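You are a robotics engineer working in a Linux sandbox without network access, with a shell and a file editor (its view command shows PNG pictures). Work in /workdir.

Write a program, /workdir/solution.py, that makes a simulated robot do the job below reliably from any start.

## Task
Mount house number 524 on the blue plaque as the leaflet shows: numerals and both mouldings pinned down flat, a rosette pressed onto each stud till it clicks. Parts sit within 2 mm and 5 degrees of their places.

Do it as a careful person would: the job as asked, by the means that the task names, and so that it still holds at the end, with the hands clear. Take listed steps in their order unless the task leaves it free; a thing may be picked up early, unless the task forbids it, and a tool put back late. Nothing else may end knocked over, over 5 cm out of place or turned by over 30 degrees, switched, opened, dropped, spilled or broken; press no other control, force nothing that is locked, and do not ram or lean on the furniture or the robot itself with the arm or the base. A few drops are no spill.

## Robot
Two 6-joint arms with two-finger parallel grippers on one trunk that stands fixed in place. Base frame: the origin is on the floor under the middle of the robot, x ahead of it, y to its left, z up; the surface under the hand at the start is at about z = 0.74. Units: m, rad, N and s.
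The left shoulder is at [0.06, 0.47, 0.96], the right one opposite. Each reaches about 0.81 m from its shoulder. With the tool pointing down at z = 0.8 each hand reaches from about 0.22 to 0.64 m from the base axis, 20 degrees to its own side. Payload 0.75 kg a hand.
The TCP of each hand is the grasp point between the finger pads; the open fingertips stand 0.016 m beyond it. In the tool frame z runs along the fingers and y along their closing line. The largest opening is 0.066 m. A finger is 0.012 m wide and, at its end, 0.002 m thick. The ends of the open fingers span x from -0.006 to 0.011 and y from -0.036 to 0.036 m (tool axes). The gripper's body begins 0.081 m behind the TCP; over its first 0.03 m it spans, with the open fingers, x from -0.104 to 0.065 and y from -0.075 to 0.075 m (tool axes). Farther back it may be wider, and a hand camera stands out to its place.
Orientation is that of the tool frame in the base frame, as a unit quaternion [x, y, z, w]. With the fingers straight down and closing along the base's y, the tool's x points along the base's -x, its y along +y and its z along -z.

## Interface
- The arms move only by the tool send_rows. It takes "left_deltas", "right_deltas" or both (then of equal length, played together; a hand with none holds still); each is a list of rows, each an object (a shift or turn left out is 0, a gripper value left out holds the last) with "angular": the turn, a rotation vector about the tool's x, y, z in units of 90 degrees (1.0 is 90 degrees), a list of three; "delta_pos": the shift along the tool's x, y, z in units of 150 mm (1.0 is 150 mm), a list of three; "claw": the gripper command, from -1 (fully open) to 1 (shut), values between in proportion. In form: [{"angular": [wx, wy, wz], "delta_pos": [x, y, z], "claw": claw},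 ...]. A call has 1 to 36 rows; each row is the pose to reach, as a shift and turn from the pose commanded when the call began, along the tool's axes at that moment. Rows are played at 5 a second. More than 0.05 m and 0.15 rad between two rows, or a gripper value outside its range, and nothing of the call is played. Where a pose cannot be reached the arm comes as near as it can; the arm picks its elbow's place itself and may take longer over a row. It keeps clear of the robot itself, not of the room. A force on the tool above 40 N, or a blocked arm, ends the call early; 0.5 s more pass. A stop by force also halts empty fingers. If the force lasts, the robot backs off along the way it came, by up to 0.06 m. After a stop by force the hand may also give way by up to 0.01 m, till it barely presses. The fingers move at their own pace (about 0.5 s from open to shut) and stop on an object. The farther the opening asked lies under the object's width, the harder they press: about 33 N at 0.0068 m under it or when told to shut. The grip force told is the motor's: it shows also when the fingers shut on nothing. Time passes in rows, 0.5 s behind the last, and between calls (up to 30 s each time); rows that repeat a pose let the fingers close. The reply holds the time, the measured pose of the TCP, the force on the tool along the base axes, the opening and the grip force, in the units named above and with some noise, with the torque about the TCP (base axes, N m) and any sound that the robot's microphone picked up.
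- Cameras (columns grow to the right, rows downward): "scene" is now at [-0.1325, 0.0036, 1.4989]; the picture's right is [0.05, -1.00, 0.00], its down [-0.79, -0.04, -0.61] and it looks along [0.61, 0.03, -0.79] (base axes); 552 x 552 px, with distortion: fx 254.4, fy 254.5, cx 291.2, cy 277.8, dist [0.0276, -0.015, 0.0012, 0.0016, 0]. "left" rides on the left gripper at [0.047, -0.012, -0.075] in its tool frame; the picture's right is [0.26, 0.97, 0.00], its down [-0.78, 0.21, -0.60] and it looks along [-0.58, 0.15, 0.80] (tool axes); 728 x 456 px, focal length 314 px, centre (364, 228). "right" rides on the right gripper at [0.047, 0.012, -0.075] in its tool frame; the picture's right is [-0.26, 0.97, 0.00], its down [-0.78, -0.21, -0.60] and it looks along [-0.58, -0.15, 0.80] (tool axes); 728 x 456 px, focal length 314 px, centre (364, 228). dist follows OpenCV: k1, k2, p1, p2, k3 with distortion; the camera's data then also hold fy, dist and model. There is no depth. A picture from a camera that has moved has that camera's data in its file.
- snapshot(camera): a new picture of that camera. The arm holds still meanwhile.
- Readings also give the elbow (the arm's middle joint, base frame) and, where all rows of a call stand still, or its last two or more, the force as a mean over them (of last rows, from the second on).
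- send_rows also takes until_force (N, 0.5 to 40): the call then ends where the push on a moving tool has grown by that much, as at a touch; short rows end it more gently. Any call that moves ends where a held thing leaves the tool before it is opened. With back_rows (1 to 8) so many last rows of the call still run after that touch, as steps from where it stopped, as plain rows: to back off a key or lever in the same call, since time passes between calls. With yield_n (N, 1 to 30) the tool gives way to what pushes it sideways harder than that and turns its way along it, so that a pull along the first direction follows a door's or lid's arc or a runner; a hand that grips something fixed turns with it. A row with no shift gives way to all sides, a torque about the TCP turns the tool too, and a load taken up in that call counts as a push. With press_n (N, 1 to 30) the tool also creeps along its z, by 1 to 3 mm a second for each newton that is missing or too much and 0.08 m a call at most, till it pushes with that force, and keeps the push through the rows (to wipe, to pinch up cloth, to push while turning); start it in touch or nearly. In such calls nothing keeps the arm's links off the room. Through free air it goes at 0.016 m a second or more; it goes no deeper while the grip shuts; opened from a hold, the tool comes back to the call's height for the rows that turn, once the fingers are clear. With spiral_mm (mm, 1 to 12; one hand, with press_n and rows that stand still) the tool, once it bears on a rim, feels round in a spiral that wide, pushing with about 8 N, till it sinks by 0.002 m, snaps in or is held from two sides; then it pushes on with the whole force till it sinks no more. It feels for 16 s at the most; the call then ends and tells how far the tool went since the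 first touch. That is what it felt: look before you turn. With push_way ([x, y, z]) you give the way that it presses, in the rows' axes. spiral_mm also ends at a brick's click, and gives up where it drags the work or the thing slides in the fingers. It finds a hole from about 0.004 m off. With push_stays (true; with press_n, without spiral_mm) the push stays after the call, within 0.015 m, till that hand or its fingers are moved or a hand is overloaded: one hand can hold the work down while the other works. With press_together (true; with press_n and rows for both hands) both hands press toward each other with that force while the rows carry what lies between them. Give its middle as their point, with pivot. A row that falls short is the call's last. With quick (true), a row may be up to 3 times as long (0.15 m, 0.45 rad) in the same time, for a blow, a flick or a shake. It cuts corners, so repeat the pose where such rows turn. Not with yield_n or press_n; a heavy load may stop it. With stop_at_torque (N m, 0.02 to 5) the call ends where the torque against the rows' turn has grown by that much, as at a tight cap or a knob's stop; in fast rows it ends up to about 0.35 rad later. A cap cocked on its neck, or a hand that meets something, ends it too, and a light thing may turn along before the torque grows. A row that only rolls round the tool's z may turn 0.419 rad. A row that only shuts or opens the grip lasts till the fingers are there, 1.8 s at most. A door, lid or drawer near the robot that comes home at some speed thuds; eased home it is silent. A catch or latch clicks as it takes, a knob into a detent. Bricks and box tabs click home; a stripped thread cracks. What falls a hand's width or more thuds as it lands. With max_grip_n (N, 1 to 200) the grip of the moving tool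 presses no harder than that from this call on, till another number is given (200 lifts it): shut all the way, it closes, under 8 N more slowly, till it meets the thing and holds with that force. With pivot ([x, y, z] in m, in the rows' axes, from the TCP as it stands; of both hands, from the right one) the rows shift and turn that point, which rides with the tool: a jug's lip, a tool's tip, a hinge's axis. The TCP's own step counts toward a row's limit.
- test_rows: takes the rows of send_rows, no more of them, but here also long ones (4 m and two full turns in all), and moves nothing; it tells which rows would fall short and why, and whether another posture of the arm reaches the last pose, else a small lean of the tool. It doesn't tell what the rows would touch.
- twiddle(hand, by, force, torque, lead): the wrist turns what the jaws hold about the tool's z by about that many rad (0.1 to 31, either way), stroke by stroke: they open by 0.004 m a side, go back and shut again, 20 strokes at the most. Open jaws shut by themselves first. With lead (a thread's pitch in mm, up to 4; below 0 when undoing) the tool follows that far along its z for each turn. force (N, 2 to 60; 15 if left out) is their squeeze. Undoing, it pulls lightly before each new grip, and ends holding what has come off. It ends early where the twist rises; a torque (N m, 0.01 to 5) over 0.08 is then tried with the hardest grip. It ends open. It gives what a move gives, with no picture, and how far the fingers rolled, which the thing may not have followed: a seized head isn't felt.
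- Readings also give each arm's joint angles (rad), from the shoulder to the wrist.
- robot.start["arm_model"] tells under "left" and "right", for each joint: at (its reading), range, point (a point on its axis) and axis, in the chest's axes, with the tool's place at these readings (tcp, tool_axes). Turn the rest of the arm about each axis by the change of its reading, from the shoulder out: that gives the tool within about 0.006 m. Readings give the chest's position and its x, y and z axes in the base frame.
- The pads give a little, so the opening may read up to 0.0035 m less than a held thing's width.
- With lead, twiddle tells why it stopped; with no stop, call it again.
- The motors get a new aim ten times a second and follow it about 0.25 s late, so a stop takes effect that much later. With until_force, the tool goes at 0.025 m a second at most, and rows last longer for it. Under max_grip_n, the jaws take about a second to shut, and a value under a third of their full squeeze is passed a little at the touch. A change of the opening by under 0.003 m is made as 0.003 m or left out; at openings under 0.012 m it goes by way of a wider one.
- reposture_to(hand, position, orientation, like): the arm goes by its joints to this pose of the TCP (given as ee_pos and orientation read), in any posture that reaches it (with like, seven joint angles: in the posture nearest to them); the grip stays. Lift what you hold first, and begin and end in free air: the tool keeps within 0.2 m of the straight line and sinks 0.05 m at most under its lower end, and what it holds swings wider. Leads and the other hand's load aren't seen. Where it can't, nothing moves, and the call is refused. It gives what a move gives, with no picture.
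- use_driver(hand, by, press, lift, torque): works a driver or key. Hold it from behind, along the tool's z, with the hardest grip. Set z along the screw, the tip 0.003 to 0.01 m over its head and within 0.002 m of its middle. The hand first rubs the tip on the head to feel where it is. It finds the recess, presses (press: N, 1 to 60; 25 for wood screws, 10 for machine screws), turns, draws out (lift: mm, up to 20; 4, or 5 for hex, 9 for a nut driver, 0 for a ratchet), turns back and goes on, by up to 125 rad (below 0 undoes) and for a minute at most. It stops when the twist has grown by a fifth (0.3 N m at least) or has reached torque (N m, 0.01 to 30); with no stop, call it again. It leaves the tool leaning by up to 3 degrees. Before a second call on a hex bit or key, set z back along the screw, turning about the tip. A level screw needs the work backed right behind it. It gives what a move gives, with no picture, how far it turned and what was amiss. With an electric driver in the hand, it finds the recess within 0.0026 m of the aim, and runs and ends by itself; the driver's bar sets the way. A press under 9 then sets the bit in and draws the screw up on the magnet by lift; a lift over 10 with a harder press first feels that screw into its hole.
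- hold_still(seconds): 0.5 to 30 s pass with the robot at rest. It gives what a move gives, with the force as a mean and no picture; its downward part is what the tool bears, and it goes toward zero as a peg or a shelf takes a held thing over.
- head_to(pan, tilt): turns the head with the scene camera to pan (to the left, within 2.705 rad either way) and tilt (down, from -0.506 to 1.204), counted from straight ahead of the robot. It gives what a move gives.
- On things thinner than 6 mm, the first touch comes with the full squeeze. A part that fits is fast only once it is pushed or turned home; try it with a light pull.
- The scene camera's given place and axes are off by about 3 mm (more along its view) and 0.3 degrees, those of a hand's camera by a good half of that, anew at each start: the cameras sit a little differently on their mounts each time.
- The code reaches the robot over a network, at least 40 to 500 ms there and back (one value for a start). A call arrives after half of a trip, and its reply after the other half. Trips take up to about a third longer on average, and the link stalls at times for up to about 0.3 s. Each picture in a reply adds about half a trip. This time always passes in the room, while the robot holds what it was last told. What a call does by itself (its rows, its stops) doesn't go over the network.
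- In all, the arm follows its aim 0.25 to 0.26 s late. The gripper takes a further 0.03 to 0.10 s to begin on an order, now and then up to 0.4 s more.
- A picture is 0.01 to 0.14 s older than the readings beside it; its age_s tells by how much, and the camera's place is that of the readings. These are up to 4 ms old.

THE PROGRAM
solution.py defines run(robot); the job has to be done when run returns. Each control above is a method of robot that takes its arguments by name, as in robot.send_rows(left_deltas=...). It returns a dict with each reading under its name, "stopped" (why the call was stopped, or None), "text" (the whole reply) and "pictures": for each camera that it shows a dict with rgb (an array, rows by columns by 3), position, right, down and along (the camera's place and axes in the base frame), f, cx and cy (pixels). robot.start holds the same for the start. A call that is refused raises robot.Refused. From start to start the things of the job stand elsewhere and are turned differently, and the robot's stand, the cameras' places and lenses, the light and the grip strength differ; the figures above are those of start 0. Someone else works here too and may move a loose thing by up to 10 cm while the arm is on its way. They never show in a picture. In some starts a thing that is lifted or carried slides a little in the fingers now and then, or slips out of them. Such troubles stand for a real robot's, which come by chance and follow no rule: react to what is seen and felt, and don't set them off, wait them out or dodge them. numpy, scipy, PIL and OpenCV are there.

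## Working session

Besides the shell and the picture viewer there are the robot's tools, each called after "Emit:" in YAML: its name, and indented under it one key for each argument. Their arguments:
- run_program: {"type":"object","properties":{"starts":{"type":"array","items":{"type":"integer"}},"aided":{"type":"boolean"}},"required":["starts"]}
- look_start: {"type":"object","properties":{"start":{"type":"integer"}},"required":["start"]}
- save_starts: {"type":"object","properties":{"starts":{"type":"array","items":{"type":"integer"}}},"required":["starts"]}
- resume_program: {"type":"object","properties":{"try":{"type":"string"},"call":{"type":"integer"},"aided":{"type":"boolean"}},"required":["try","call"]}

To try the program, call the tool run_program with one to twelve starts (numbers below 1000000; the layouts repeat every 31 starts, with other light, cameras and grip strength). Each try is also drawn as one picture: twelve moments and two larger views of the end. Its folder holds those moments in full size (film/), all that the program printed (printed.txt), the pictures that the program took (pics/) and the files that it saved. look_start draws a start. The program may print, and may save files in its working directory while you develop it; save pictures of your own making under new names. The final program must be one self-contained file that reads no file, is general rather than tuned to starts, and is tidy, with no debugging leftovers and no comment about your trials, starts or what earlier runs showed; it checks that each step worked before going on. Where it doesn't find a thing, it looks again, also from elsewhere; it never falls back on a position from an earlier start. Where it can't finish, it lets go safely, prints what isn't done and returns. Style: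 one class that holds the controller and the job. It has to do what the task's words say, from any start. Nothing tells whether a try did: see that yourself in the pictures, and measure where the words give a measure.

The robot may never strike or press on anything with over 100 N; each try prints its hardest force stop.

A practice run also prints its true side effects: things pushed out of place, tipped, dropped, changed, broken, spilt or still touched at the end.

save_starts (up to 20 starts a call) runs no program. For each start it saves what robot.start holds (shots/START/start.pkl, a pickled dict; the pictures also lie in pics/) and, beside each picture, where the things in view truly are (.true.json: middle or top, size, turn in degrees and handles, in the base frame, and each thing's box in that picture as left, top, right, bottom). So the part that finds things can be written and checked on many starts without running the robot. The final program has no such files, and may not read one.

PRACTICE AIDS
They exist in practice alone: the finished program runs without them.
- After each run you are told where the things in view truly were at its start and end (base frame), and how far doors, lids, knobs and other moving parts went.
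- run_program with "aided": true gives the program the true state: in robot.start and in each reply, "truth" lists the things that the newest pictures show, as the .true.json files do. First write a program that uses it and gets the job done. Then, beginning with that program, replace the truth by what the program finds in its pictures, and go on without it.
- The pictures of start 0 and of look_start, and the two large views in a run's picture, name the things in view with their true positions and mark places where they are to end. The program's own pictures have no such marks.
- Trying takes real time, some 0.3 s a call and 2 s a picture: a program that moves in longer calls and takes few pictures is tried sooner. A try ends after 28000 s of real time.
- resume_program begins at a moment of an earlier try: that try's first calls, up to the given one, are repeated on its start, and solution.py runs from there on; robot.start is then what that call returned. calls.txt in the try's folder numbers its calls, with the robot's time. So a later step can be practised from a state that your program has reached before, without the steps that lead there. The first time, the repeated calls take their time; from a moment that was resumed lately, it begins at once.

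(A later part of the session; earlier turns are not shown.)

```bash
cd /workdir; cat src/c_see.py
```

```text
    # ------------------------------------------------------------------ pictures

    @staticmethod
    def told_camera(picture):
        axes = np.array([picture["right"], picture["down"], picture["along"]]).T
        return pose(picture["position"], Rotation.from_matrix(axes).as_matrix())

    def look(self, camera):
        return self.make_view(camera, self.robot.snapshot(camera=camera)["pictures"][camera])

    def make_view(self, camera, picture):
        """An undistorted picture with its camera's pose and a mask of what the fingers leave free."""
        rgb, f, centre = picture["rgb"], picture["f"], np.array([picture["cx"], picture["cy"]])
        if picture.get("dist") is not None:
            lens = np.array([[f, 0, centre[0]], [0, picture.get("fy", f), centre[1]], [0, 0, 1]])
            ideal = np.array([[f, 0, centre[0]], [0, f, centre[1]], [0, 0, 1]])
            rgb = cv2.undistort(rgb, lens, np.array(picture["dist"], float), None, ideal)
        arm = self.arms.get(camera)
        view = SimpleNamespace(rgb=rgb.astype(np.float32), f=f, centre=centre, camera=self.told_camera(picture), arm=arm,
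                               free=np.pad(np.ones(np.subtract(rgb.shape[:2], 6), np.uint8), 3))
        if arm:
            view.q = self.joints(arm)
            view.camera = self.true_tool(arm, view.q) @ arm.mount
            view = self.without_fingers(view, self.gap(arm))
        return view

    def without(self, view, *bodies):
        """The view with convex bodies masked out, each given as its pose in the camera's frame and its points."""
        free = view.free.copy()
        for seen, points in bodies:
            points = points[carry(seen, points)[:, 2] > 0.01]
            if len(points):
                hull = cv2.convexHull(self.project(view, seen, points).round().astype(np.int32))
                cv2.fillConvexPoly(free, hull, 0)
                cv2.polylines(free, [hull], True, 0, 7)
        return SimpleNamespace(**{**vars(view), "free": free})

    def without_fingers(self, view, gap):
        return self.without(view, *[(inverse(view.arm.mount), (piece + [0, gap / 2, 0]) * [1, side, 1])
                                    for side in (1, -1) for piece in (BLADE, KNUCKLE)])

    def without_load(self, view):
        load = view.arm.load
        return self.without(view, (inverse(view.arm.mount) @ load.held, load.part.body)) if load else view

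    @staticmethod
    def project(view, seen, points):
        local = carry(seen, points)
        return local[..., :2] / np.maximum(local[..., 2:], 1e-3) * view.f + view.centre

    @staticmethod
    def sample(image, pixels):
        pixels = np.clip(pixels, -9, 9999).astype(np.float32)
        return cv2.remap(image, pixels[..., 0], pixels[..., 1], cv2.INTER_LINEAR)

    def top_view(self, view, seen, half, step):
        """The picture resampled on the plane z = 0 of a frame, its mask, and the place of each sample."""
        xs, ys = (np.arange(-n, n + 1) * step for n in np.round(np.array(half) / step))
        places = np.stack(np.broadcast_arrays(xs[None], ys[:, None], 0.0), -1)
        pixels = self.project(view, seen, places)
        return self.sample(view.rgb, pixels), self.sample(view.free, pixels) > 0, places

    def blank_view(self, arm):
        """What the hand's camera will have free, with the fingers open or round their load."""
        view = self.make_view(arm.hand, arm.first_picture)
        view.free[12:-12, 12:-12] = 1
        view.free = cv2.erode(view.free, np.ones((19, 19), np.uint8))
        return self.without_load(self.without_fingers(view, self.gap(arm) if arm.load else FULL_OPEN))

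    def clarity(self, view, cameras, points):
        """How well each of some points on the table would show from each of some camera poses, from 0 to 1."""
        rays = points - cameras[:, None, :3, 3]
        distance = np.linalg.norm(rays, axis=2)
        visible = self.sample(view.free, self.project(view, inverse(cameras), points)) > 0
        return visible * np.clip(-rays[..., 2] / distance * 3 - 1.1, 0, 1) * np.minimum(0.25 / distance, 1) ** 2

    def vantage(self, arm, points, worth, height, yaws=np.arange(0, 360, 45) * DEG):
        """An easy tool pose, with the fingertips so high above the table, that shows most of what is worth seeing."""
        x, y, yaw = (grid.ravel() for grid in np.meshgrid(np.arange(0.27, 0.66, 0.04), np.arange(-0.66, 0.67, 0.04), yaws))
        tools = np.vstack([flat(x, y, TABLE + height, yaw) @ pointing((0, 0, 0), 0, lean) for lean in (0, 0.3)])
        strain = self.strain(arm, tools)
        tools, strain = tools[strain < 2], strain[strain < 2]
        shown = self.clarity(self.blank_view(arm), tools @ arm.mount, points) @ worth
        turning = np.abs(wrap(heading(tools) - heading(self.true_tool(arm))))
        for best in np.argsort(-shown * (1 - 0.08 * strain - 0.03 * turning)):
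            if self.posture(arm, tools[best]) is not None:
                return tools[best]
        raise RuntimeError("no place to look from")

    # ------------------------------------------------------------------ fitting shapes to pictures

    def silhouette(self, view, seen, shape):
        """Points on the edges by which a shape shows against its background, their pixels and outward normals."""
        eye, outward, inward = inverse(seen)[:3, 3], -1, -shape.thick
        if shape.solid is not None:
            solid = shape.solid[carry(seen, shape.solid)[:, 2] > 0.01]
            solid = solid if len(solid) > 2 else shape.solid
            order = cv2.convexHull(self.project(view, seen, solid).astype(np.float32), returnPoints=False)[:, 0]
            start, end, outward = solid[order], solid[np.roll(order, -1)], 1
        elif shape.lines is not None:
            start, end = shape.lines[:, 0], shape.lines[:, 1]
        else:
            start = at_height(shape.outline, 0)
            if eye[2] < -THICK:
                start, outward, inward = at_height(shape.outline, -THICK), 1, shape.thick
            end = np.roll(start, -1, 0)
        counts = np.maximum(np.round(np.linalg.norm(end - start, axis=1) / shape.spacing), 1).astype(int)
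        edge = np.repeat(np.arange(len(start)), counts)
        share = np.concatenate([(np.arange(n) + 0.5) / n for n in counts])
        points, along = start[edge] + (end - start)[edge] * share[:, None], unit(end - start)[edge]
        if shape.thick:
            facing = ((eye - points)[:, :2] * along[:, [1, 0]] * [1, -1]).sum(1) > 0
            foot = points + [0, 0, inward]
            polygon, clear = (shape.outline / MM).astype(np.float32), facing.copy()
            for rise in (0.3, 0.65, 1.0):
                ray = (foot + (eye - foot) * rise * inward / (foot[0, 2] - eye[2])) / MM
                clear &= [cv2.pointPolygonTest(polygon, (x, y), False) < 0 for x, y, _ in ray]
            points, along = np.where(facing[:, None], foot, points)[clear | ~facing], along[clear | ~facing]
        pixels = self.project(view, seen, points)
        tangent = unit(self.project(view, seen, points + 1e-4 * along) - pixels)
        return points, pixels, outward * tangent[:, [1, 0]] * [1, -1]

    def find_edges(self, view, seen, shape, reach):
        """A shape's visible edge points, the pixels where the picture has those edges, their normals, and how plain they are."""
        points, pixels, normals = self.silhouette(view, seen, shape)
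        visible = np.all([self.sample(view.free, (pixels + k * normals)[None])[0] > 0 for k in (-2, 2)], axis=0)
        points, pixels, normals = points[visible], pixels[visible], normals[visible]
        if not visible.any():
            return points, pixels, normals, np.zeros(0)
        steps = np.arange(-reach - 3, reach + 3.1, 0.5)
        line = pixels[:, None] + steps[:, None] * normals[:, None]
        across = (normals[:, [1, 0]] * [1, -1])[:, None]
        profile = sum(self.sample(view.rgb, line + k * across) for k in (-1, 0, 1)) / 3
        slope = np.linalg.norm(ndimage.gaussian_filter1d(profile, 1.6, axis=1, order=1), axis=2)
        level = shape.cue(ndimage.gaussian_filter1d(profile, 1.2, axis=1))
        free = self.sample(view.free, line) > 0
        drop = (level[:, 2:-10] - level[:, 10:-2]) * free[:, 2:-10] * free[:, 10:-2]
        before, peak, after = slope[:, 5:-7], slope[:, 6:-6], slope[:, 7:-5]
        score = np.clip(drop, 0, 0.8) * (peak >= before) * (peak > after) * np.sqrt(peak)
        best = np.arange(len(pixels)), (score * np.exp(-(steps[6:-6] / reach) ** 2)).argmax(1)
        curve = np.minimum(before[best] + after[best] - 2 * peak[best], -1e-6)
        offset = steps[6:-6][best[1]] + np.clip(0.25 * (before[best] - after[best]) / curve, -0.5, 0.5)
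        plain = np.clip((drop[best] - 0.08) / 0.25, 0, 1) * (score[best] > 0)
        return points, pixels + offset[:, None] * normals, normals, plain

    @staticmethod
    def pixel_slopes(view, seen, points):
        """How the pixels of points move with a small shift and turn of their frame."""
        local = carry(seen, points)
        lens = np.zeros((len(points), 2, 3))
        lens[:, 0, 0] = lens[:, 1, 1] = 1
        lens[:, :, 2] = -local[:, :2] / local[:, 2:]
        shift = (lens * (view.f / local[:, 2, None, None])) @ seen[:3, :3]
        return np.concatenate([shift, np.cross(points[:, None], shift)], axis=2)

    def fit(self, pieces, guess, spread, reaches, marks=None, start=None):
        """Refines a thing's pose in the camera's frame on the edges of its pieces (view, shape, pose on the thing).

        A seventh unknown lets all edges swell a little, as light and blur make them do. The result tells what share
        of the edge points agree, and how many of them face each of the thing's four sides.
        """
        view, seen, swell = pieces[0][0], guess if start is None else start, 0.0
        stiffness = np.pad(np.linalg.inv(spread), (0, 1))
        for reach in reaches:
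            edges = []
            for masked, outline, place in pieces:
                points, found, normals, plain = self.find_edges(masked, seen @ place, outline, reach)
                edges.append((carry(place, points), found, normals, plain, np.full(len(points), outline.blur)))
            points, found, normals, plain, blur = (np.concatenate(column) for column in zip(*edges))
            for _ in range(4):
                misses = ((found - self.project(view, seen, points)) * normals).sum(1) - swell
                facing = (self.pixel_slopes(view, seen, points) * normals[:, :, None]).sum(1)
                miss, slopes = np.r_[misses, -swell], np.c_[np.pad(facing, ((0, 1), (0, 0))), np.ones(len(misses) + 1)]
                weight = np.r_[plain / (1 + (misses / (0.3 * reach)) ** 2) ** 2 / blur ** 2, 1 / 0.25 ** 2]
                if marks is not None:
                    off = marks[1] - self.project(view, seen, marks[0])
                    trust = 1 / (1 + (off ** 2).sum(1) / (0.5 * reach) ** 2) ** 2 / 0.25 ** 2
                    slopes = np.vstack([slopes, np.pad(self.pixel_slopes(view, seen, marks[0]).reshape(-1, 6), ((0, 0), (0, 1)))])
                    miss, weight = np.r_[miss, off.ravel()], np.r_[weight, np.repeat(trust, 2)]
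                info = (slopes.T * weight) @ slopes
                pull = (slopes.T * weight) @ miss - stiffness[:, :6] @ twist(inverse(guess) @ seen)
                step = np.linalg.solve(info + stiffness, pull)
                seen, swell = nudged(seen, step[:6]), swell + step[6]
        agree = (np.abs(misses) < 1.0) & (plain > 0.2)
        sides = (unit(facing[agree, :2]) @ np.array([(1, -1, 0, 0), (0, 0, 1, -1)]) > 0.6).sum(0)
        return SimpleNamespace(seen=seen, frame=view.camera @ seen, count=int(agree.sum()), shown=len(agree), sides=sides,
                               support=agree.sum() / max(len(agree), 1),
                               info=info[:6, :6] - np.outer(info[6, :6], info[6, :6]) / info[6, 6])

    def search(self, view, frame, half, shape, step, yaws, count=1):
        """The best matches of a shape's outline in the plane z = 0 of a frame: (score, pose), best first."""
        rgb, free, places = self.top_view(view, inverse(view.camera) @ frame, half, step)
        level = shape.colour(rgb) * free
        radius = int(np.linalg.norm(shape.outline, axis=1).max() / step + shape.border / step + 2)
        size = [fft.next_fast_len(n + 2 * radius, True) for n in free.shape]
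        spectra = [fft.rfft2(layer.astype(np.float32), size) for layer in (free, level, level ** 2)]
        best, best_yaw = np.full(free.shape, -1.0), np.zeros(free.shape)
        for yaw in yaws:
            corners = carry(flat(0, 0, 0, yaw), at_height(shape.outline, 0))[:, :2]
            body = np.zeros((2 * radius + 1,) * 2, np.uint8)
            cv2.fillPoly(body, [np.round((radius - corners / step) * 16).astype(np.int32)], 1, shift=4)
            window = cv2.distanceTransform(1 - body, cv2.DIST_L2, 3) <= shape.border / step
            kernels = [fft.rfft2(layer.astype(np.float32), size) for layer in (window, body)]
            area, total, squares, inner, product = (
                fft.irfft2(spectra[i] * kernels[k], size)[radius:radius + free.shape[0], radius:radius + free.shape[1]]
                for i, k in ((0, 0), (1, 0), (2, 0), (0, 1), (1, 1)))
            area = np.maximum(area, 1)
            scatter = np.maximum(squares - total ** 2 / area, 0) + 0.05 ** 2 * area
            score = (product - total * inner / area) / np.sqrt(scatter * np.maximum(inner - inner ** 2 / area, 1))
            score *= np.clip(1.6 * area / window.sum(), 0, 1) * (0.85 + 0.15 * inner / body.sum())
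            best_yaw[score > best] = yaw
            best = np.maximum(best, score)
        matches = []
        for _ in range(count):
            peak = np.unravel_index(best.argmax(), best.shape)
            match = flat(*places[peak], best_yaw[peak])
            matches.append((best[peak], frame @ match))
            best[np.all(np.abs(carry(inverse(match), places)[..., :2]) < np.abs(shape.outline).max(0) * 0.6 + 8 * MM, axis=2)] = -1
        return matches

    def calibrate_mount(self, arm):
        """Finds how the camera sits on the hand from the edges of the fingers in its picture."""
        view = self.make_view(arm.hand, arm.first_picture)
        view.free[3:-3, 3:-3] = 1
        edges = BLADE_EDGES + [0, self.gap(arm) / 2, 0]
        fingers = shape(darkness, lines=np.r_[edges, edges[:, ::-1] * [1, -1, 1]], spacing=2 * MM)
        found = self.fit([(view, fingers, np.eye(4))], inverse(arm.told_mount), doubt(1.5, 0.12, arm.told_mount),
                         (18, 12, 8, 5, 3, 2, 2))
        if found.support > 0.6:
            arm.mount = inverse(found.seen)

    # ------------------------------------------------------------------ tracking the plaque

    def plaque(self, state=None):
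        x, y, yaw = (self.state if state is None else state)[20:]
        return flat(x, y, FACE, yaw)

    def reset_plaque(self, frame, shift, turn):
        self.state[20:] = frame[0, 3], frame[1, 3], heading(frame)
        self.spread[20:], self.spread[:, 20:] = 0, 0
        self.loosen_plaque(shift, turn)

    def loosen_plaque(self, shift, turn):
        self.spread[20:, 20:] += np.diag(np.array([shift, shift, turn]) ** 2)

    def expected_plaque(self, view, state):
        """The plaque's pose in the camera's frame for a state, and how it changes with the state."""
        def seen(trial):
            return inverse(self.true_tool(view.arm, view.q, trial) @ view.arm.mount) @ self.plaque(trial)

        middle, slopes = seen(state), np.zeros((6, len(state)))
        for i in np.r_[view.arm.slot, 20:23]:
            slopes[:, i] = twist(inverse(middle) @ seen(state + 1e-5 * np.eye(len(state))[i])) / 1e-5
        return middle, slopes

    def uncovered(self, points):
        """Those of some points on the plaque that no mounted part covers."""
        pins = [carry(step.seat, pin)[:2] for step in self.steps if step.done for pin in step.part.pins]
        return points[[all(np.linalg.norm(point[:2] - pin) > 3 * MM for pin in pins) for point in points]]

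    def find_rings(self, view, seen):
        """Pixels of all that looks like a brass ring on the plaque's face."""
        step = 0.4 * MM
        rgb, free, places = self.top_view(view, seen, (0.15, 0.1), step)
        radius = np.hypot(*np.mgrid[-16:17, -16:17]) * step
        ring = cv2.GaussianBlur(((radius < 4.7 * MM) - 1.1 * (radius < 2.5 * MM)).astype(np.float32), (0, 0), 1.3)
        score = np.pad(cv2.matchTemplate(rgb[..., 0], ring, cv2.TM_CCOEFF_NORMED), 16)
        peaks = (score == ndimage.maximum_filter(score, 15)) & (score > 0.7) & ndimage.minimum_filter(free, 21)
        found = []
        for row, col in np.argwhere(peaks):
            lines = score[row, col - 1:col + 2], score[row - 1:row + 2, col]
            shift = [(a - c) / min(2 * (a + c - 2 * b), -1e-9) for a, b, c in lines]
            found.append(places[row, col] + np.r_[shift, 0] * step)
        return self.project(view, seen, np.array(found).reshape(-1, 3))

    def match_rings(self, view, holes, guess, spread):
        """Pairs the rings in a picture with the plaque's holes: the pose that this gives, and the pairs."""
        pixels, stiffness = self.find_rings(view, guess), np.linalg.inv(spread)
        best = (0.0, guess, (holes[:0], pixels[:0]))
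        for first in np.ndindex(len(holes), len(pixels)):
            pairs, seen = [first], guess
            while True:
                rings, found = (list(side) for side in zip(*pairs))
                slopes = self.pixel_slopes(view, seen, holes)
                used = slopes[rings].reshape(-1, 6) / 0.5
                unsure = np.linalg.inv(used.T @ used + stiffness)
                for _ in range(3):
                    miss = (pixels[found] - self.project(view, seen, holes[rings])).ravel() / 0.5
                    seen = nudged(seen, unsure @ (used.T @ miss - stiffness @ twist(inverse(guess) @ seen)))
                moved = twist(inverse(guess) @ seen)
                score = 14 * len(pairs) - moved @ stiffness @ moved - miss @ miss
                if score > best[0]:
                    best = (score, seen, (holes[rings], pixels[found]))
                off = pixels[None] - self.project(view, seen, holes)[:, None]
                gates = np.linalg.inv(slopes @ unsure @ slopes.transpose(0, 2, 1) + 0.8 ** 2 * np.eye(2))
                cost = np.einsum("rpi,rij,rpj->rp", off, gates, off)
                cost[rings], cost[:, found] = np.inf, np.inf
                if score < -16 or cost.min() > 12:
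                    break
                pairs.append(np.unravel_index(cost.argmin(), cost.shape))
        return best[1:]

    def measure_plaque(self, view):
        """Fits the plaque, by its rings, rim, studs and mounted numerals, to a hand's picture; None if that is not sure."""
        guess, slopes = self.expected_plaque(view, self.state)
        wobble = doubt(0.5, 0.15, inverse(view.arm.mount @ guess))
        spread = slopes @ self.spread @ slopes.T + wobble
        mounted = [step for step in self.steps if step.done]
        view = self.without_load(view)
        bare = self.without(view, *[(guess @ step.seat, step.part.body) for step in mounted])
        start, marks = self.match_rings(bare, self.uncovered(RINGS), guess, spread)
        pieces = ([(bare, PLAQUE, np.eye(4))] + [(bare, STUD, pose(stud)) for stud in self.uncovered(STUDS)]
                  + [(view, step.part.shape, step.seat) for step in mounted if step.part.shape.solid is None])
        rings = len(marks[0])
        found = self.fit(pieces, guess, spread, (4, 3, 2) if rings > 2 else (16, 11, 7, 5, 3, 2, 2), marks, start)
        found.guess, found.spread, found.wobble, found.rings = guess, spread, wobble, rings
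        found.evidence = found.count + 20 * rings
        lengthwise = rings > 0 or found.sides[:2].sum() >= 6
        sure = rings >= 5 or (found.evidence >= 50 and found.support >= (0.4 if rings > 2 else 0.6) and lengthwise)
        return found if sure else None

    def learn_from(self, view, found):
        """Brings the arm's errors and the plaque's pose into line with a measurement (an iterated Kalman step)."""
        info = np.linalg.solve(np.eye(6) + found.info @ found.wobble, found.info)
        stiffness = np.linalg.inv(found.spread)
        held_back = np.linalg.pinv(found.info + 1e-3 * stiffness) @ stiffness @ twist(inverse(found.guess) @ found.seen)
        state = self.state
        for _ in range(3):
            middle, slopes = self.expected_plaque(view, state)
            gain = self.spread @ slopes.T @ np.linalg.solve(np.eye(6) + info @ slopes @ self.spread @ slopes.T, info)
            state = self.state + gain @ (twist(inverse(middle) @ found.seen) + held_back + slopes @ (state - self.state))
        self.state = state
        self.spread = self.spread - gain @ slopes @ self.spread
        self.spread = (self.spread + self.spread.T) / 2
        self.spread[view.arm.slot, view.arm.slot] += np.diag([0.5e-3] * 6 + [0] * 4) ** 2
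        self.loosen_plaque(1 * MM, 0.25 * DEG)
        view.camera = self.true_tool(view.arm, view.q) @ view.arm.mount

    def sight_plaque(self, view):
        found = self.measure_plaque(view)
        if found:
            self.learn_from(view, found)
        return found is not None

    def settle_on_plaque(self, view, frame):
        """Measures the plaque from a rough pose, trying it both ways round."""
        before, tries = (self.state.copy(), self.spread.copy()), []
        for turn in (0, np.pi):
            self.reset_plaque(frame @ flat(0, 0, 0, turn), 7 * MM, 3 * DEG)
            found = self.measure_plaque(view)
            tries.append((found.evidence if found else 0, turn, found))
        worse, (evidence, turn, found) = sorted(tries, key=lambda entry: entry[0])
        if evidence < worse[0] + 25:
            self.state, self.spread = before
            return False
        self.reset_plaque(frame @ flat(0, 0, 0, turn), 7 * MM, 3 * DEG)
        self.learn_from(view, found)
        return True

    def survey(self):
        """Finds the trays and, roughly, the plaque with the head's camera; returns the plaque's pose."""
        for arm in self.arms.values():
            self.park(arm)
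        for pan in (None, 0.0, 0.4, -0.4):
            if pan is not None:
                self.now = self.robot.head_to(pan=pan, tilt=0.9)
            view = self.look("scene")
            score, frame = self.search(view, pose((0.45, 0, FACE)), (0.3, 0.55), PLAQUE, 5 * MM, np.arange(0, 180, 4) * DEG)[0]
            if score > 0.45:
                break
        else:
            raise RuntimeError("the plaque is not to be seen")
        for hand, tray in TRAYS.items():
            middle = pose((0.52, 0.75 * self.arms[hand].shoulder[1], TABLE + 0.012))
            self.trays[hand] = self.search(view, middle, (0.3, 0.3), tray, 5 * MM, np.arange(0, 180, 5) * DEG)[0][1]
        spread = doubt((10, 10, 0.1), (0.01, 0.01, 6))
        return self.fit([(view, PLAQUE, np.eye(4))], inverse(view.camera) @ frame, spread, (4, 3, 2)).frame

    def view_plaque(self, arm, rough, height, yaws=np.arange(0, 360, 45) * DEG):
        points = carry(rough, np.vstack([RINGS, RINGS, STUDS, at_height(BOARD, 0)]))
        self.travel(arm, self.vantage(arm, points, np.ones(len(points)), height, yaws))
        view = self.look(arm.hand)
        if arm.load:
            self.check_load(view)
        return view

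    def guess_plaque(self, view, near):
        """The plaque's rough pose in a view, from a mounted numeral or else from its outline; None if neither shows."""
        middle = pose(near[:3, 3])
        for step in [step for step in self.steps if step.done and step.part.shape.solid is None]:
            plane = raised(middle, step.seat[2, 3])
            frame = self.search(view, plane, (0.25, 0.25), step.part.shape, 2.5 * MM, np.arange(0, 360, 6) * DEG)[0][1]
            found = self.refine(view, step.part, frame, doubt((4, 4, 3), (1, 1, 4)))
            if found.support > 0.7 and found.count > 80:
                return found.frame @ inverse(step.seat)
        score, frame = self.search(view, middle, (0.3, 0.3), PLAQUE, 4 * MM, np.arange(0, 180, 3) * DEG)[0]
        return frame if score > 0.45 else None

    def find_plaque(self, arm, rough=None):
        """Looks for the plaque where it should be, then round about, then with the head, till it is measured."""
        for attempt, height in enumerate((0.11, 0.15, 0.13, 0.09, 0.17, 0.12)):
            if attempt in (2, 4):
                rough = self.survey()
            near = self.plaque() if rough is None else rough
            view = self.view_plaque(arm, near, height)
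            if rough is None and self.sight_plaque(view):
                return
            guess = self.guess_plaque(self.without_load(view), near)
            rough = rough if guess is None else guess
            if rough is not None and self.settle_on_plaque(view, rough):
                return
        raise RuntimeError("the plaque could not be measured")

    def calibrate(self, arm, rough=None):
        """Learns an arm's errors from several views of the plaque, once."""
        if arm.calibrated:
            return
        self.find_plaque(arm, rough)
        first = heading(self.true_tool(arm) @ FINGERS_DOWN)
        for height, turn in ((0.08, 60), (0.15, -50), (0.07, 0)):
            yaws = first + (turn + np.array([-15, 0, 15])) * DEG
            self.sight_plaque(self.view_plaque(arm, self.plaque(), height, yaws))
        arm.calibrated = True
```

```bash
cd /workdir; sed -n 1,380p src/d_job.py
```

```text
    # ------------------------------------------------------------------ drawing the plaque within reach

    def clearance_map(self, extra):
        """A function that tells how far points on the table lie from the trays, the robot's base and a further spot."""
        cell, corner = 5 * MM, np.array([0.0, -0.9])
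        free = np.zeros((361, 201), np.uint8)
        free[:, int(TABLE_FREE[0] / cell):int(TABLE_FREE[1] / cell)] = 1
        things = [carry(frame, at_height(TRAYS[hand].outline, 0))[:, :2] for hand, frame in self.trays.items()]
        for outline in things + [extra]:
            cv2.fillConvexPoly(free, cv2.convexHull(np.round((outline - corner) / cell).astype(np.int32)), 0)
        distance = (cv2.distanceTransform(free, cv2.DIST_L2, 3) - cv2.distanceTransform(1 - free, cv2.DIST_L2, 3)) * cell
        return lambda points: self.sample(distance, (points[..., :2] - corner) / cell)

    @staticmethod
    def dragged(plaques, studs, shifts):
        """Where plaques end when each is drawn by a stud, about which it is free to turn."""
        places, yaws = carry(plaques, studs[:, None])[:, 0], heading(plaques)
        bearing, radius = np.arctan2(studs[:, 1], studs[:, 0]), np.linalg.norm(studs, axis=1)
        for _ in range(12):
            across = np.cos(yaws + bearing) * shifts[:, 1] - np.sin(yaws + bearing) * shifts[:, 0]
            yaws = yaws + across / 12 * radius / (radius ** 2 + DRAG_RADIUS ** 2)
        return flat(*(places + shifts).T, yaws) @ flat(*(-studs).T, 0)

    @staticmethod
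    def poking(arm, point, lean=None):
        """Tool pose that faces away from the shoulder with the fingertips at a point, leaning as little as it can."""
        away = (point - arm.shoulder)[:2]
        if lean is None:
            lean = np.arcsin(np.clip((np.linalg.norm(away) - 0.565) / 0.216, 0, 0.65))
        return pointing(point, np.arctan2(away[1], away[0]), lean)

    def strokes(self, plaques, clearance):
        """All strokes that may follow some poses of the plaque: whence, arm, stud, shift, outcome and cost; or None."""
        arms, studs = list(self.arms.values()), self.uncovered(STUDS)
        shifts = np.vstack([at_height(circle(length), 0) for length in (0.04, 0.08, 0.12, 0.17, 0.23)])
        whence, arm, stud, shift = np.indices((len(plaques), len(arms), len(studs), len(shifts))).reshape(4, -1)
        start = carry(plaques, studs)[whence, stud]
        ends = np.array([start, start + shifts[shift]])
        reach = np.linalg.norm((ends - np.array([each.shoulder for each in arms])[arm])[..., :2], axis=2)
        able = (reach.max(0) < 0.64) & (reach.min(0) > 0.36) & (ends[..., 0].min(0) > TABLE_FREE[0] + 0.055)
        if not able.any():
            return None
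        whence, arm, stud, shift = whence[able], arm[able], studs[stud[able]], shifts[shift[able]]
        cost = 1 + 3 * np.linalg.norm(shift, axis=1) + (np.maximum(reach.max(0)[able] - 0.57, 0) / 0.06) ** 2
        margin = np.minimum(clearance(carry(plaques, RIM)).min(1), 0.02)[whence]
        for share in (0.25, 0.5, 0.75, 1):
            outcome = self.dragged(plaques[whence], stud, share * shift)
            cost += (np.maximum(margin - clearance(carry(outcome, RIM)).min(1), 0) / 0.012) ** 2
        return whence, [arms[i] for i in arm], stud, shift, outcome, cost

    def placing_strain(self, step, plaques, tools):
        """Strain of placing a part, for each pose of the plaque, each tool pose on the part and each way round."""
        seats = step.seat @ flat(0, 0, 0, step.part.turns)
        return self.strain(step.arm, plaques[:, None, None] @ (seats @ tools[:, None]))

    def hardship(self, step, picking, plaques):
        """For poses of the plaque: the strain of a step, given that of its grips at picking, and that of the arm's later steps."""
        def least(later, picking=None):
            count = later.part.usual.sum() // len(later.part.turns)
            extra = 0 if picking is None else picking.reshape(-1, count).min(0) - picking.min()
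            return (self.placing_strain(later, plaques, later.part.grips[:count]).min(2) + extra).min(1)

        rest = [np.minimum(least(later), 4) for later in self.steps if later is not step and not later.done and later.arm is step.arm]
        return np.minimum(least(step, picking), 8 + 20 * self.distance(step.arm, plaques @ step.seat)), sum(rest)

    def plan_stroke(self, step, lying, picking):
        """The first of up to two strokes that ease the coming steps most, or None if the plaque lies well enough."""
        plaques = self.plaque()[None]
        now, later = self.hardship(step, picking, plaques)
        if now[0] < 1.2 or not len(self.uncovered(STUDS)):
            return None
        clearance = self.clearance_map(carry(lying, step.part.body)[:, :2])
        best, choice, spent, firsts = (2 * now + later)[0] - 0.3, None, np.zeros(1), None
        for _ in range(2):
            strokes = self.strokes(plaques, clearance)
            if not strokes:
                break
            whence, arms, studs, shifts, plaques, cost = strokes
            firsts = [firsts[i] for i in whence] if firsts else list(zip(arms, studs, shifts))
            now, later = self.hardship(step, picking, plaques)
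            spent = spent[whence] + cost
            total = spent + 2 * now + later
            if total.min() < best:
                best, choice = total.min(), firsts[total.argmin()]
            keep = np.argsort(total)[:30]
            plaques, spent, firsts = plaques[keep], spent[keep], [firsts[i] for i in keep]
        return choice

    def drag(self, arm, stud, shift):
        """Draws the plaque over the table by a stud."""
        self.calibrate(arm)
        start = carry(self.plaque(), stud)
        lean = max(np.arccos(-self.poking(arm, point)[2, 2]) for point in (start, start + shift))

        def at(height, share=0.0):
            return self.poking(arm, carry(self.plaque(), stud) + share * shift + (0, 0, height + 5 * MM * np.sin(lean)), lean)

        self.travel(arm, at(0.035))
        if not self.sight_plaque(self.look(arm.hand)):
            self.find_plaque(arm)
            if np.linalg.norm(carry(self.plaque(), stud) - start) > 0.01:
                return
            self.travel(arm, at(0.035))
        self.move(arm, at(0.014), stride=0.004, ease=True, learn=True, opening=0.028)
        self.creep(arm, at(-2 * MM), learn=False)
        self.sink_to(arm, at(1 * MM))
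        self.set_fingers(arm, 0)
        before = self.true_tool(arm)
        try:
            if abs(self.gap(arm) - STUD_WIDTH) > 2 * MM:
                raise RuntimeError("the stud was missed")
            count = int(np.ceil(np.linalg.norm(shift) / 0.02))
            self.move(arm, *[at(-3 * MM, share) for share in np.arange(1, count + 1) / count], stride=0.008)
            self.relax(arm)
        finally:
            went = (carry(self.true_tool(arm), TIP) - carry(before, TIP)) * (1, 1, 0)
            self.reset_plaque(self.dragged(self.plaque()[None], stud[None], went[None])[0], 0.006, 0.08)
        self.set_fingers(arm, 0.028)
        self.find_plaque(arm)

    # ------------------------------------------------------------------ finding and taking a part

    def refine(self, view, part, frame, spread, reaches=(14, 10, 7, 5, 3, 2, 2)):
        """Fits a part that lies at about a pose; the result's spread serves as that of the next look."""
        found = self.fit([(view, part.shape, np.eye(4))], inverse(view.camera) @ frame, spread, reaches)
        if part.other_shape and found.support < (0.8 if part is MOULDING else 0.55):
            other = self.fit([(view, part.other_shape, np.eye(4))], inverse(view.camera) @ frame, spread, reaches)
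            found = other if other.support > found.support + 0.15 else found
        found.spread = np.linalg.inv(np.linalg.inv(spread) + found.info / 6) + doubt(0.7, 0.25)
        return found

    def is_on_plaque(self, frame):
        return np.all(np.abs(carry(inverse(self.plaque()), frame[:3, 3])[:2]) < BOARD.max(0))

    def is_spoken_for(self, frame):
        """Whether a place is that of a mounted part or of the hanger."""
        place = carry(inverse(self.plaque()), frame[:3, 3])
        taken = [(step.seat, step.part.shape.outline) for step in self.steps if step.done] + [(pose(HANGER), circle(0.008))]
        return any(np.all(np.abs(place - seat[:3, 3])[:2] < np.abs(outline).max(0) + 8 * MM) for seat, outline in taken)

    def marks_shown(self, view, part, found):
        """How well the marks on a part's underside bear out a fitted pose; below 0 if they should show and do not."""
        if inverse(found.seen)[2, 3] > part.body[:, 2].min():
            view = self.without(view, (found.seen, part.body))
        fits = [self.fit([(view, mark, np.eye(4))], found.seen, doubt((1, 0.7, 0.7), 0.01), (5, 3, 2)) for mark in part.marks]
        return min(sum(each.count - 0.25 * each.shown for each in fits) / 15, 1)

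    def recognise(self, view, part, frame, spread, *reaches, attitudes=None):
        """Fits a part that may have fallen, in each of its attitudes; returns the one that the picture bears out best."""
        middle, fits = pose((0, 0, part.body[:, 2].min() / 2)), []
        for turn in attitudes or part.attitudes:
            change = middle @ pose(turn=np.multiply(turn, DEG)) @ inverse(middle)
            back = adjoint(inverse(change))
            found = self.refine(view, part, frame @ change, back @ spread @ back.T, *reaches)
            found.rank = found.support + 0.5 * self.marks_shown(view, part, found) + 0.06 * (found.frame[2, 2] - np.any(turn))
            fits.append(found)
        return max(fits, key=lambda found: found.rank)

    def tilted_matches(self, view, part, frame):
        """The best matches of a numeral's face or back, at any tilt, near a pose."""
        planes = [flat(*frame[:3, 3], yaw) @ pose(turn=(0, tilt, 0)) for tilt in np.array([0, 22, 44, 90, 140, 160, 180]) * DEG
                  for yaw in np.linspace(0, 2 * np.pi, 1 + round(12 * np.sin(tilt)), endpoint=False)]
        ray, matches = unit(view.camera[:3, 3] - frame[:3, 3]), []
        for plane in planes:
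            if abs(plane[:3, 2] @ ray) > 0.35:
                score, match = self.search(view, plane, (0.065, 0.065), part.shape, 2.5 * MM, np.arange(0, 360, 9) * DEG)[0]
                matches.append((score, match @ pose((0, 0, THICK * (plane[:3, 2] @ ray < 0)))))
        return [match for score, match in sorted(matches, key=lambda entry: -entry[0])[:5] if score > 0.5]

    def spot(self, view, step, middle, half):
        """A step's part around a place in a view, or None. Of several, it is the fallen one or the one hardest to reach."""
        part, fallen = step.part, step.fallen
        is_solid = part.shape.solid is not None
        radius = np.linalg.norm(part.shape.outline, axis=1).max()
        yaws = np.arange(0, 2 * np.pi / len(part.turns), 4 * MM / radius)
        plane = pose((*middle[:2], (TABLE + 16 * MM if fallen else part.rest) - 4 * MM * is_solid))
        finds = []
        for score, frame in self.search(view, plane, (half, half), part.shape, 2 * MM, yaws, 7):
            ray = unit(view.camera[:3, 3] - frame[:3, 3])
            higher = pose(ray / ray[2] * (FACE - TRAY_FLOOR)) @ frame
            frame = raised(higher if self.is_on_plaque(higher) else frame, 4 * MM * is_solid)
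            if score < (0.4 if fallen else 0.5) or frame[0, 3] > TABLE_FREE[1] + 0.07 or self.is_spoken_for(frame):
                continue
            for guess in self.tilted_matches(view, part, frame) if fallen and not is_solid else [frame]:
                depth = np.r_[ray @ guess[:3, :3], 0, 0, 0] * 8 * MM
                spread = doubt((4, 4, 1), 5 if fallen else (0.5, 0.5, 2) if is_solid else (3, 3, 4)) + np.outer(depth, depth)
                found = (self.recognise if fallen else self.refine)(view, part, guess, spread, (8, 6, 4, 3, 2, 2))
                found.rank = found.support + (0.15 * (found.sides.min() >= 2) if fallen else score)
                if fallen and is_solid and step.last_seen is not None:
                    found.rank -= min(3 * np.linalg.norm((found.frame[:3, 3] - step.last_seen)[:2]), 0.5)
                if found.support > 0.6:
                    finds.append(found)
        best = max(finds, key=lambda found: found.rank, default=None)
        slack = 0.4 if part is MOULDING else 0.25
        rivals = [found for found in finds if is_solid and not fallen and min(found.support - 1.1, found.rank - best.rank) > -slack]
        return max(rivals, key=lambda found: self.distance(view.arm, found.frame), default=best)

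    def locate(self, step):
        """Looks for a step's part: first where it was last seen and in its tray, then all over the table with both hands."""
        home = self.arms[step.part.hand]
        x, y = np.meshgrid(np.arange(0.24, 0.78, 0.03), np.arange(-0.69, 0.7, 0.03))
        places = np.c_[x.ravel(), y.ravel(), np.full(x.size, step.part.rest)]
        in_tray = np.all(np.abs(carry(inverse(self.trays[home.hand]), places))[:, :2] < TRAYS[home.hand].outline[2], axis=1)
        worth = 1.0 * (places[:, 1] * np.sign(home.shoulder[1]) > -0.3) + 0.1 + 20 * in_tray
        if step.last_seen is not None:
            worth += 100 * np.exp(-(np.linalg.norm((places - step.last_seen)[:, :2], axis=1) / 0.07) ** 2)
        for attempt in range(16):
            arm = self.partner(home) if attempt // 4 % 2 and attempt > 5 else home
            step.fallen |= attempt >= 3
            self.calibrate(arm)
            yaws = np.array([-25, 0, 25] if attempt < 3 else range(0, 360, 45)) * DEG
            self.travel(arm, self.vantage(arm, places, worth, (0.16, 0.19, 0.13)[attempt % 3], yaws))
            view = self.look(arm.hand)
            found = self.spot(view, step, carry(view.camera, np.array([0, -0.03, 0.28])), 0.28)
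            if found:
                return found
            worth *= 1 - 0.85 * self.clarity(self.without_fingers(view, FULL_OPEN - 0.016), view.camera[None], places)[0]
        raise RuntimeError("the part is not to be found")

    def picking_strain(self, arm, part, lying):
        """Strain of each grip on a part at a pose, with more if it is unusual, needs a handover, spans a rim or has missed before."""
        tools = lying @ part.grips
        strain = self.strain(arm, tools) + 1.5 * ~part.usual + 5 * ~part.from_above
        for frame, outline in [(self.plaque(), BOARD)] + [(self.trays[hand], TRAYS[hand].outline) for hand in TRAYS]:
            local = inverse(frame) @ tools
            beyond = (np.abs(carry(local, TIP)[:, :2]) - outline.max(0)) / 0.022
            strain += 4 * (beyond.max(1) < 1.5) * (np.exp(-beyond ** 2) * np.abs(local[:, :2, 1])).sum(1)
        for missed in self.missed_grips:
            apart = np.linalg.norm(carry(tools, TIP) - carry(missed, TIP), axis=1)
            strain += 2.5 * ((apart < 0.012) & (np.abs(tools[:, :3, 1] @ missed[:3, 1]) > 0.9))
        return strain

    def choose_arms(self, step, lying):
        """Settles which arm is to place a part; returns the arm that is to take it and its grips' strain for placing it."""
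        part = step.part
        options = [(self.picking_strain(arm, part, lying), arm) for arm in self.arms.values()]
        strain, taker = min(options, key=lambda option: option[0].min() + 3 * (option[1].hand != part.hand))
        if not np.isfinite(strain.min()):
            raise RuntimeError("the part lies out of reach")
        direct = part.from_above[strain.argmin()]
        step.arm = taker if direct else self.partner(taker)
        return taker, strain[part.from_above] if direct else np.zeros(part.from_above.sum())

    def choose_grip(self, arm, step, lying):
        """The number of the grip that is easiest both for taking and for placing a part; after setbacks, another easy one."""
        part = step.part
        cost = self.picking_strain(arm, part, lying)
        if arm is step.arm:
            cost += np.where(part.from_above, self.placing_strain(step, self.plaque()[None], part.grips)[0].min(1), np.inf)
        else:
            for number in np.flatnonzero(np.isfinite(cost)):
                cost[number] += self.crowding(part, part.grips[number], part.widths[number]).min()
        cost += 0.3 * step.setbacks * np.random.default_rng(step.setbacks).random(len(cost))
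        for best in np.argsort(cost)[:np.isfinite(cost).sum()]:
            if all(self.posture(arm, raised(lying @ part.grips[best], height)) is not None for height in (0, 0.06)):
                return best
        raise RuntimeError("no grip reaches both the part and its place")

    def peek(self, arm, part, lying, grip):
        """A pose over a part, turned as for gripping it, from which all of it shows."""
        back, height = (grid.ravel() for grid in np.meshgrid(np.arange(0, 0.17, 0.015), (0.035, 0.06, 0.09)))
        tool = lying @ grip
        along = unit(tool[:2, 0])
        tools = flat(back * along[0], back * along[1], height, 0) @ tool
        shown = (self.clarity(self.blank_view(arm), tools @ arm.mount, carry(lying, 1.15 * part.body)) > 0).mean(1)
        order = np.argsort(back + 2 * height - 2 * shown + 0.02 * self.strain(arm, tools))
        return next((tools[i] for i in order if self.posture(arm, tools[i]) is not None), raised(tool, 0.035))

    def levelled(self, frame):
        """A measured pose, set level if it is nearly so."""
        return flat(*frame[:3, 3], heading(frame)) if frame[2, 2] > np.cos(4 * DEG) else frame

    def pick(self, arm, step, found):
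        """Closes in on a part, looking twice more, takes it and lifts it. If it lies otherwise than thought, returns how."""
        part, rough = step.part, found
        choice = self.choose_grip(arm, step, self.levelled(rough.frame))
        grip, width = part.grips[choice], part.widths[choice]
        self.travel(arm, self.peek(arm, part, self.levelled(rough.frame), grip))
        view = self.look(arm.hand)
        found = (self.recognise if step.fallen else self.refine)(view, part, rough.frame, rough.spread + doubt(2, 0.4))
        if found.support < 0.7 or found.sides.min() < 2:
            found = self.spot(view, step, rough.frame[:3, 3], 0.16)
            if not found or (found.sides[:2].min() if step.setbacks < 3 else found.sides[:2].max()) < 2:
                raise RuntimeError("the part is no longer where it was")
        found.frame = max(found.frame @ flat(0, 0, 0, part.turns), key=lambda frame: (frame * rough.frame)[:3, :3].sum())
        if np.linalg.norm(twist(inverse(rough.frame) @ found.frame) * [1, 1, 1, 0.07, 0.07, 0.07]) > 0.02:
            return found
        step.last_seen = found.frame[:3, 3]

        def above(height):
            tool = self.levelled(found.frame) @ grip
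            return pose(height * unit((0, 0, 1) - tool[2, 1] * tool[:3, 1])) @ tool

        self.move(arm, above(0.034), stride=0.012)
        self.move(arm, above(0.02), stride=0.003, ease=True, learn=True)
        found = self.refine(self.look(arm.hand), part, found.frame, found.spread)
        if found.support < 0.6:
            raise RuntimeError("the part is no longer where it was")
        lying = self.levelled(found.frame)
        for margin in (part.margins[int(self.is_on_plaque(lying))], 5 * MM):
            self.move(arm, above(0), stride=0.003, ease=True, learn=True, opening=width + margin)
            self.sink_to(arm, above(0))
            if self.true_tool(arm)[2, 3] < above(3.5 * MM)[2, 3]:
                break
            self.move(arm, raised(self.true_tool(arm), 4 * MM), ease=True, opening=width + 5 * MM)
        self.take_hold(arm, part, lying, choice)
        self.rise(arm)
        view = self.look(arm.hand)
        if part is MOULDING and 0.8 * MM < abs(self.gap(arm) - width) < 3 * MM:
            self.correct_roll(view)
        self.check_load(view)
        return None

    def correct_roll(self, view):
        """A moulding is wider than it is thick. Where the fingers' gap says so, it lay a quarter turn from what was thought."""
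        arm, load = view.arm, view.arm.load
        found = self.recognise(view, MOULDING, self.true_tool(arm) @ load.held, doubt((3, 1, 1), 1), attitudes=MOULDING.attitudes[1::2])
        held = arm.mount @ found.seen
        load.origin = load.origin @ inverse(load.held) @ held
        load.held, load.taken, load.width, load.from_above = held, held, self.gap(arm), held[2, 2] < -0.7

    def take_hold(self, arm, part, frame, choice):
        """Shuts the fingers on a part at a pose and checks that they have it."""
        grip, width = part.grips[choice], part.widths[choice]
        self.set_fingers(arm, 0)
        if abs(self.gap(arm) - width) > 3.5 * MM:
            self.missed_grips.append(frame @ grip)
            raise RuntimeError("the grip missed the part")
        miss = twist(inverse(self.true_tool(arm)) @ frame @ grip) * [1, 0, 1, 0, 1, 0]
        held = nudged(np.eye(4), miss) @ inverse(grip)
        arm.load = SimpleNamespace(part=part, width=width, from_above=part.from_above[choice], held=held, taken=held,
                                   origin=frame, unseen=0, setbacks=0)

    def check_load(self, view):
        """Measures how the part sits in the fingers; it may have slid between the pads."""
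        arm = view.arm
        load, part = arm.load, arm.load.part
        if self.gap(arm) < load.width / 2:
            raise RuntimeError("the part has slipped out of the fingers")

        def attempt(start, millimetres, degrees):
            spread = doubt(millimetres, degrees, inverse(start) @ pose(TIP - (0, 0, 3 * MM)))
            return self.refine(view, part, self.true_tool(arm, view.q) @ start, spread)

        def merit(found):
            return found.support + 0.15 * (found.sides[:2].max() >= 2)

        found = attempt(load.taken, *part.loose)
        if merit(found) < 0.95:
            starts = [pose(TIP + (x * MM, 0, z * MM), (0, turn * DEG, 0)) @ pose(-TIP) @ load.taken
                      for x, z in ((0, 0), (-6, 0), (6, 0), (0, 4), (0, -4)) for turn in (0, -7, 7, -16, 16)]
            slid = max((attempt(start, *part.loose) for start in starts), key=merit)
            if slid.support > 0.55 and merit(slid) > merit(found) + 0.1:
                found, load.taken = slid, arm.mount @ slid.seen
        if found.support > 0.45:
            load.held, load.unseen = arm.mount @ found.seen, 0
            return
        load.unseen += 1
        if load.unseen >= 3:
            raise RuntimeError("the part cannot be made out in the fingers")

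    # ------------------------------------------------------------------ turning a fallen part up, from hand to hand

    @staticmethod
    def crowding(part, holding, held_width):
        """For each grip on a part, a cost that grows as its hand nears the one that holds the part; infinite if they touch."""
        def balls(tool, opening):
            fingers = [(FINGER_BALLS + (0, opening / 2, 0, 0)) * (1, side, 1, 1) for side in (1, -1)]
            middles, radii = np.hsplit(np.vstack([*fingers, PALM_BALLS]), [3])
            return carry(tool, middles), radii

        theirs, their_radii = balls(holding, held_width + 5 * MM)
        others = [balls(grip, width + part.margins[1]) for grip, width in zip(part.grips, part.widths)]
        room = np.array([(np.linalg.norm(ours[:, None] - theirs, axis=2) - radii - their_radii.T).min() for ours, radii in others])
        return np.where(part.from_above & (room > 0), np.exp(1 - room / (5 * MM)), np.inf)

    def plan_handover(self, giver, step):
        """The pose in which a held part is best offered to the other hand, and the number of that hand's grip on it."""
        part, holding = step.part, inverse(giver.load.held)
        cost = self.placing_strain(step, self.plaque()[None], part.grips)[0].min(1) + 1.5 * ~part.usual
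```

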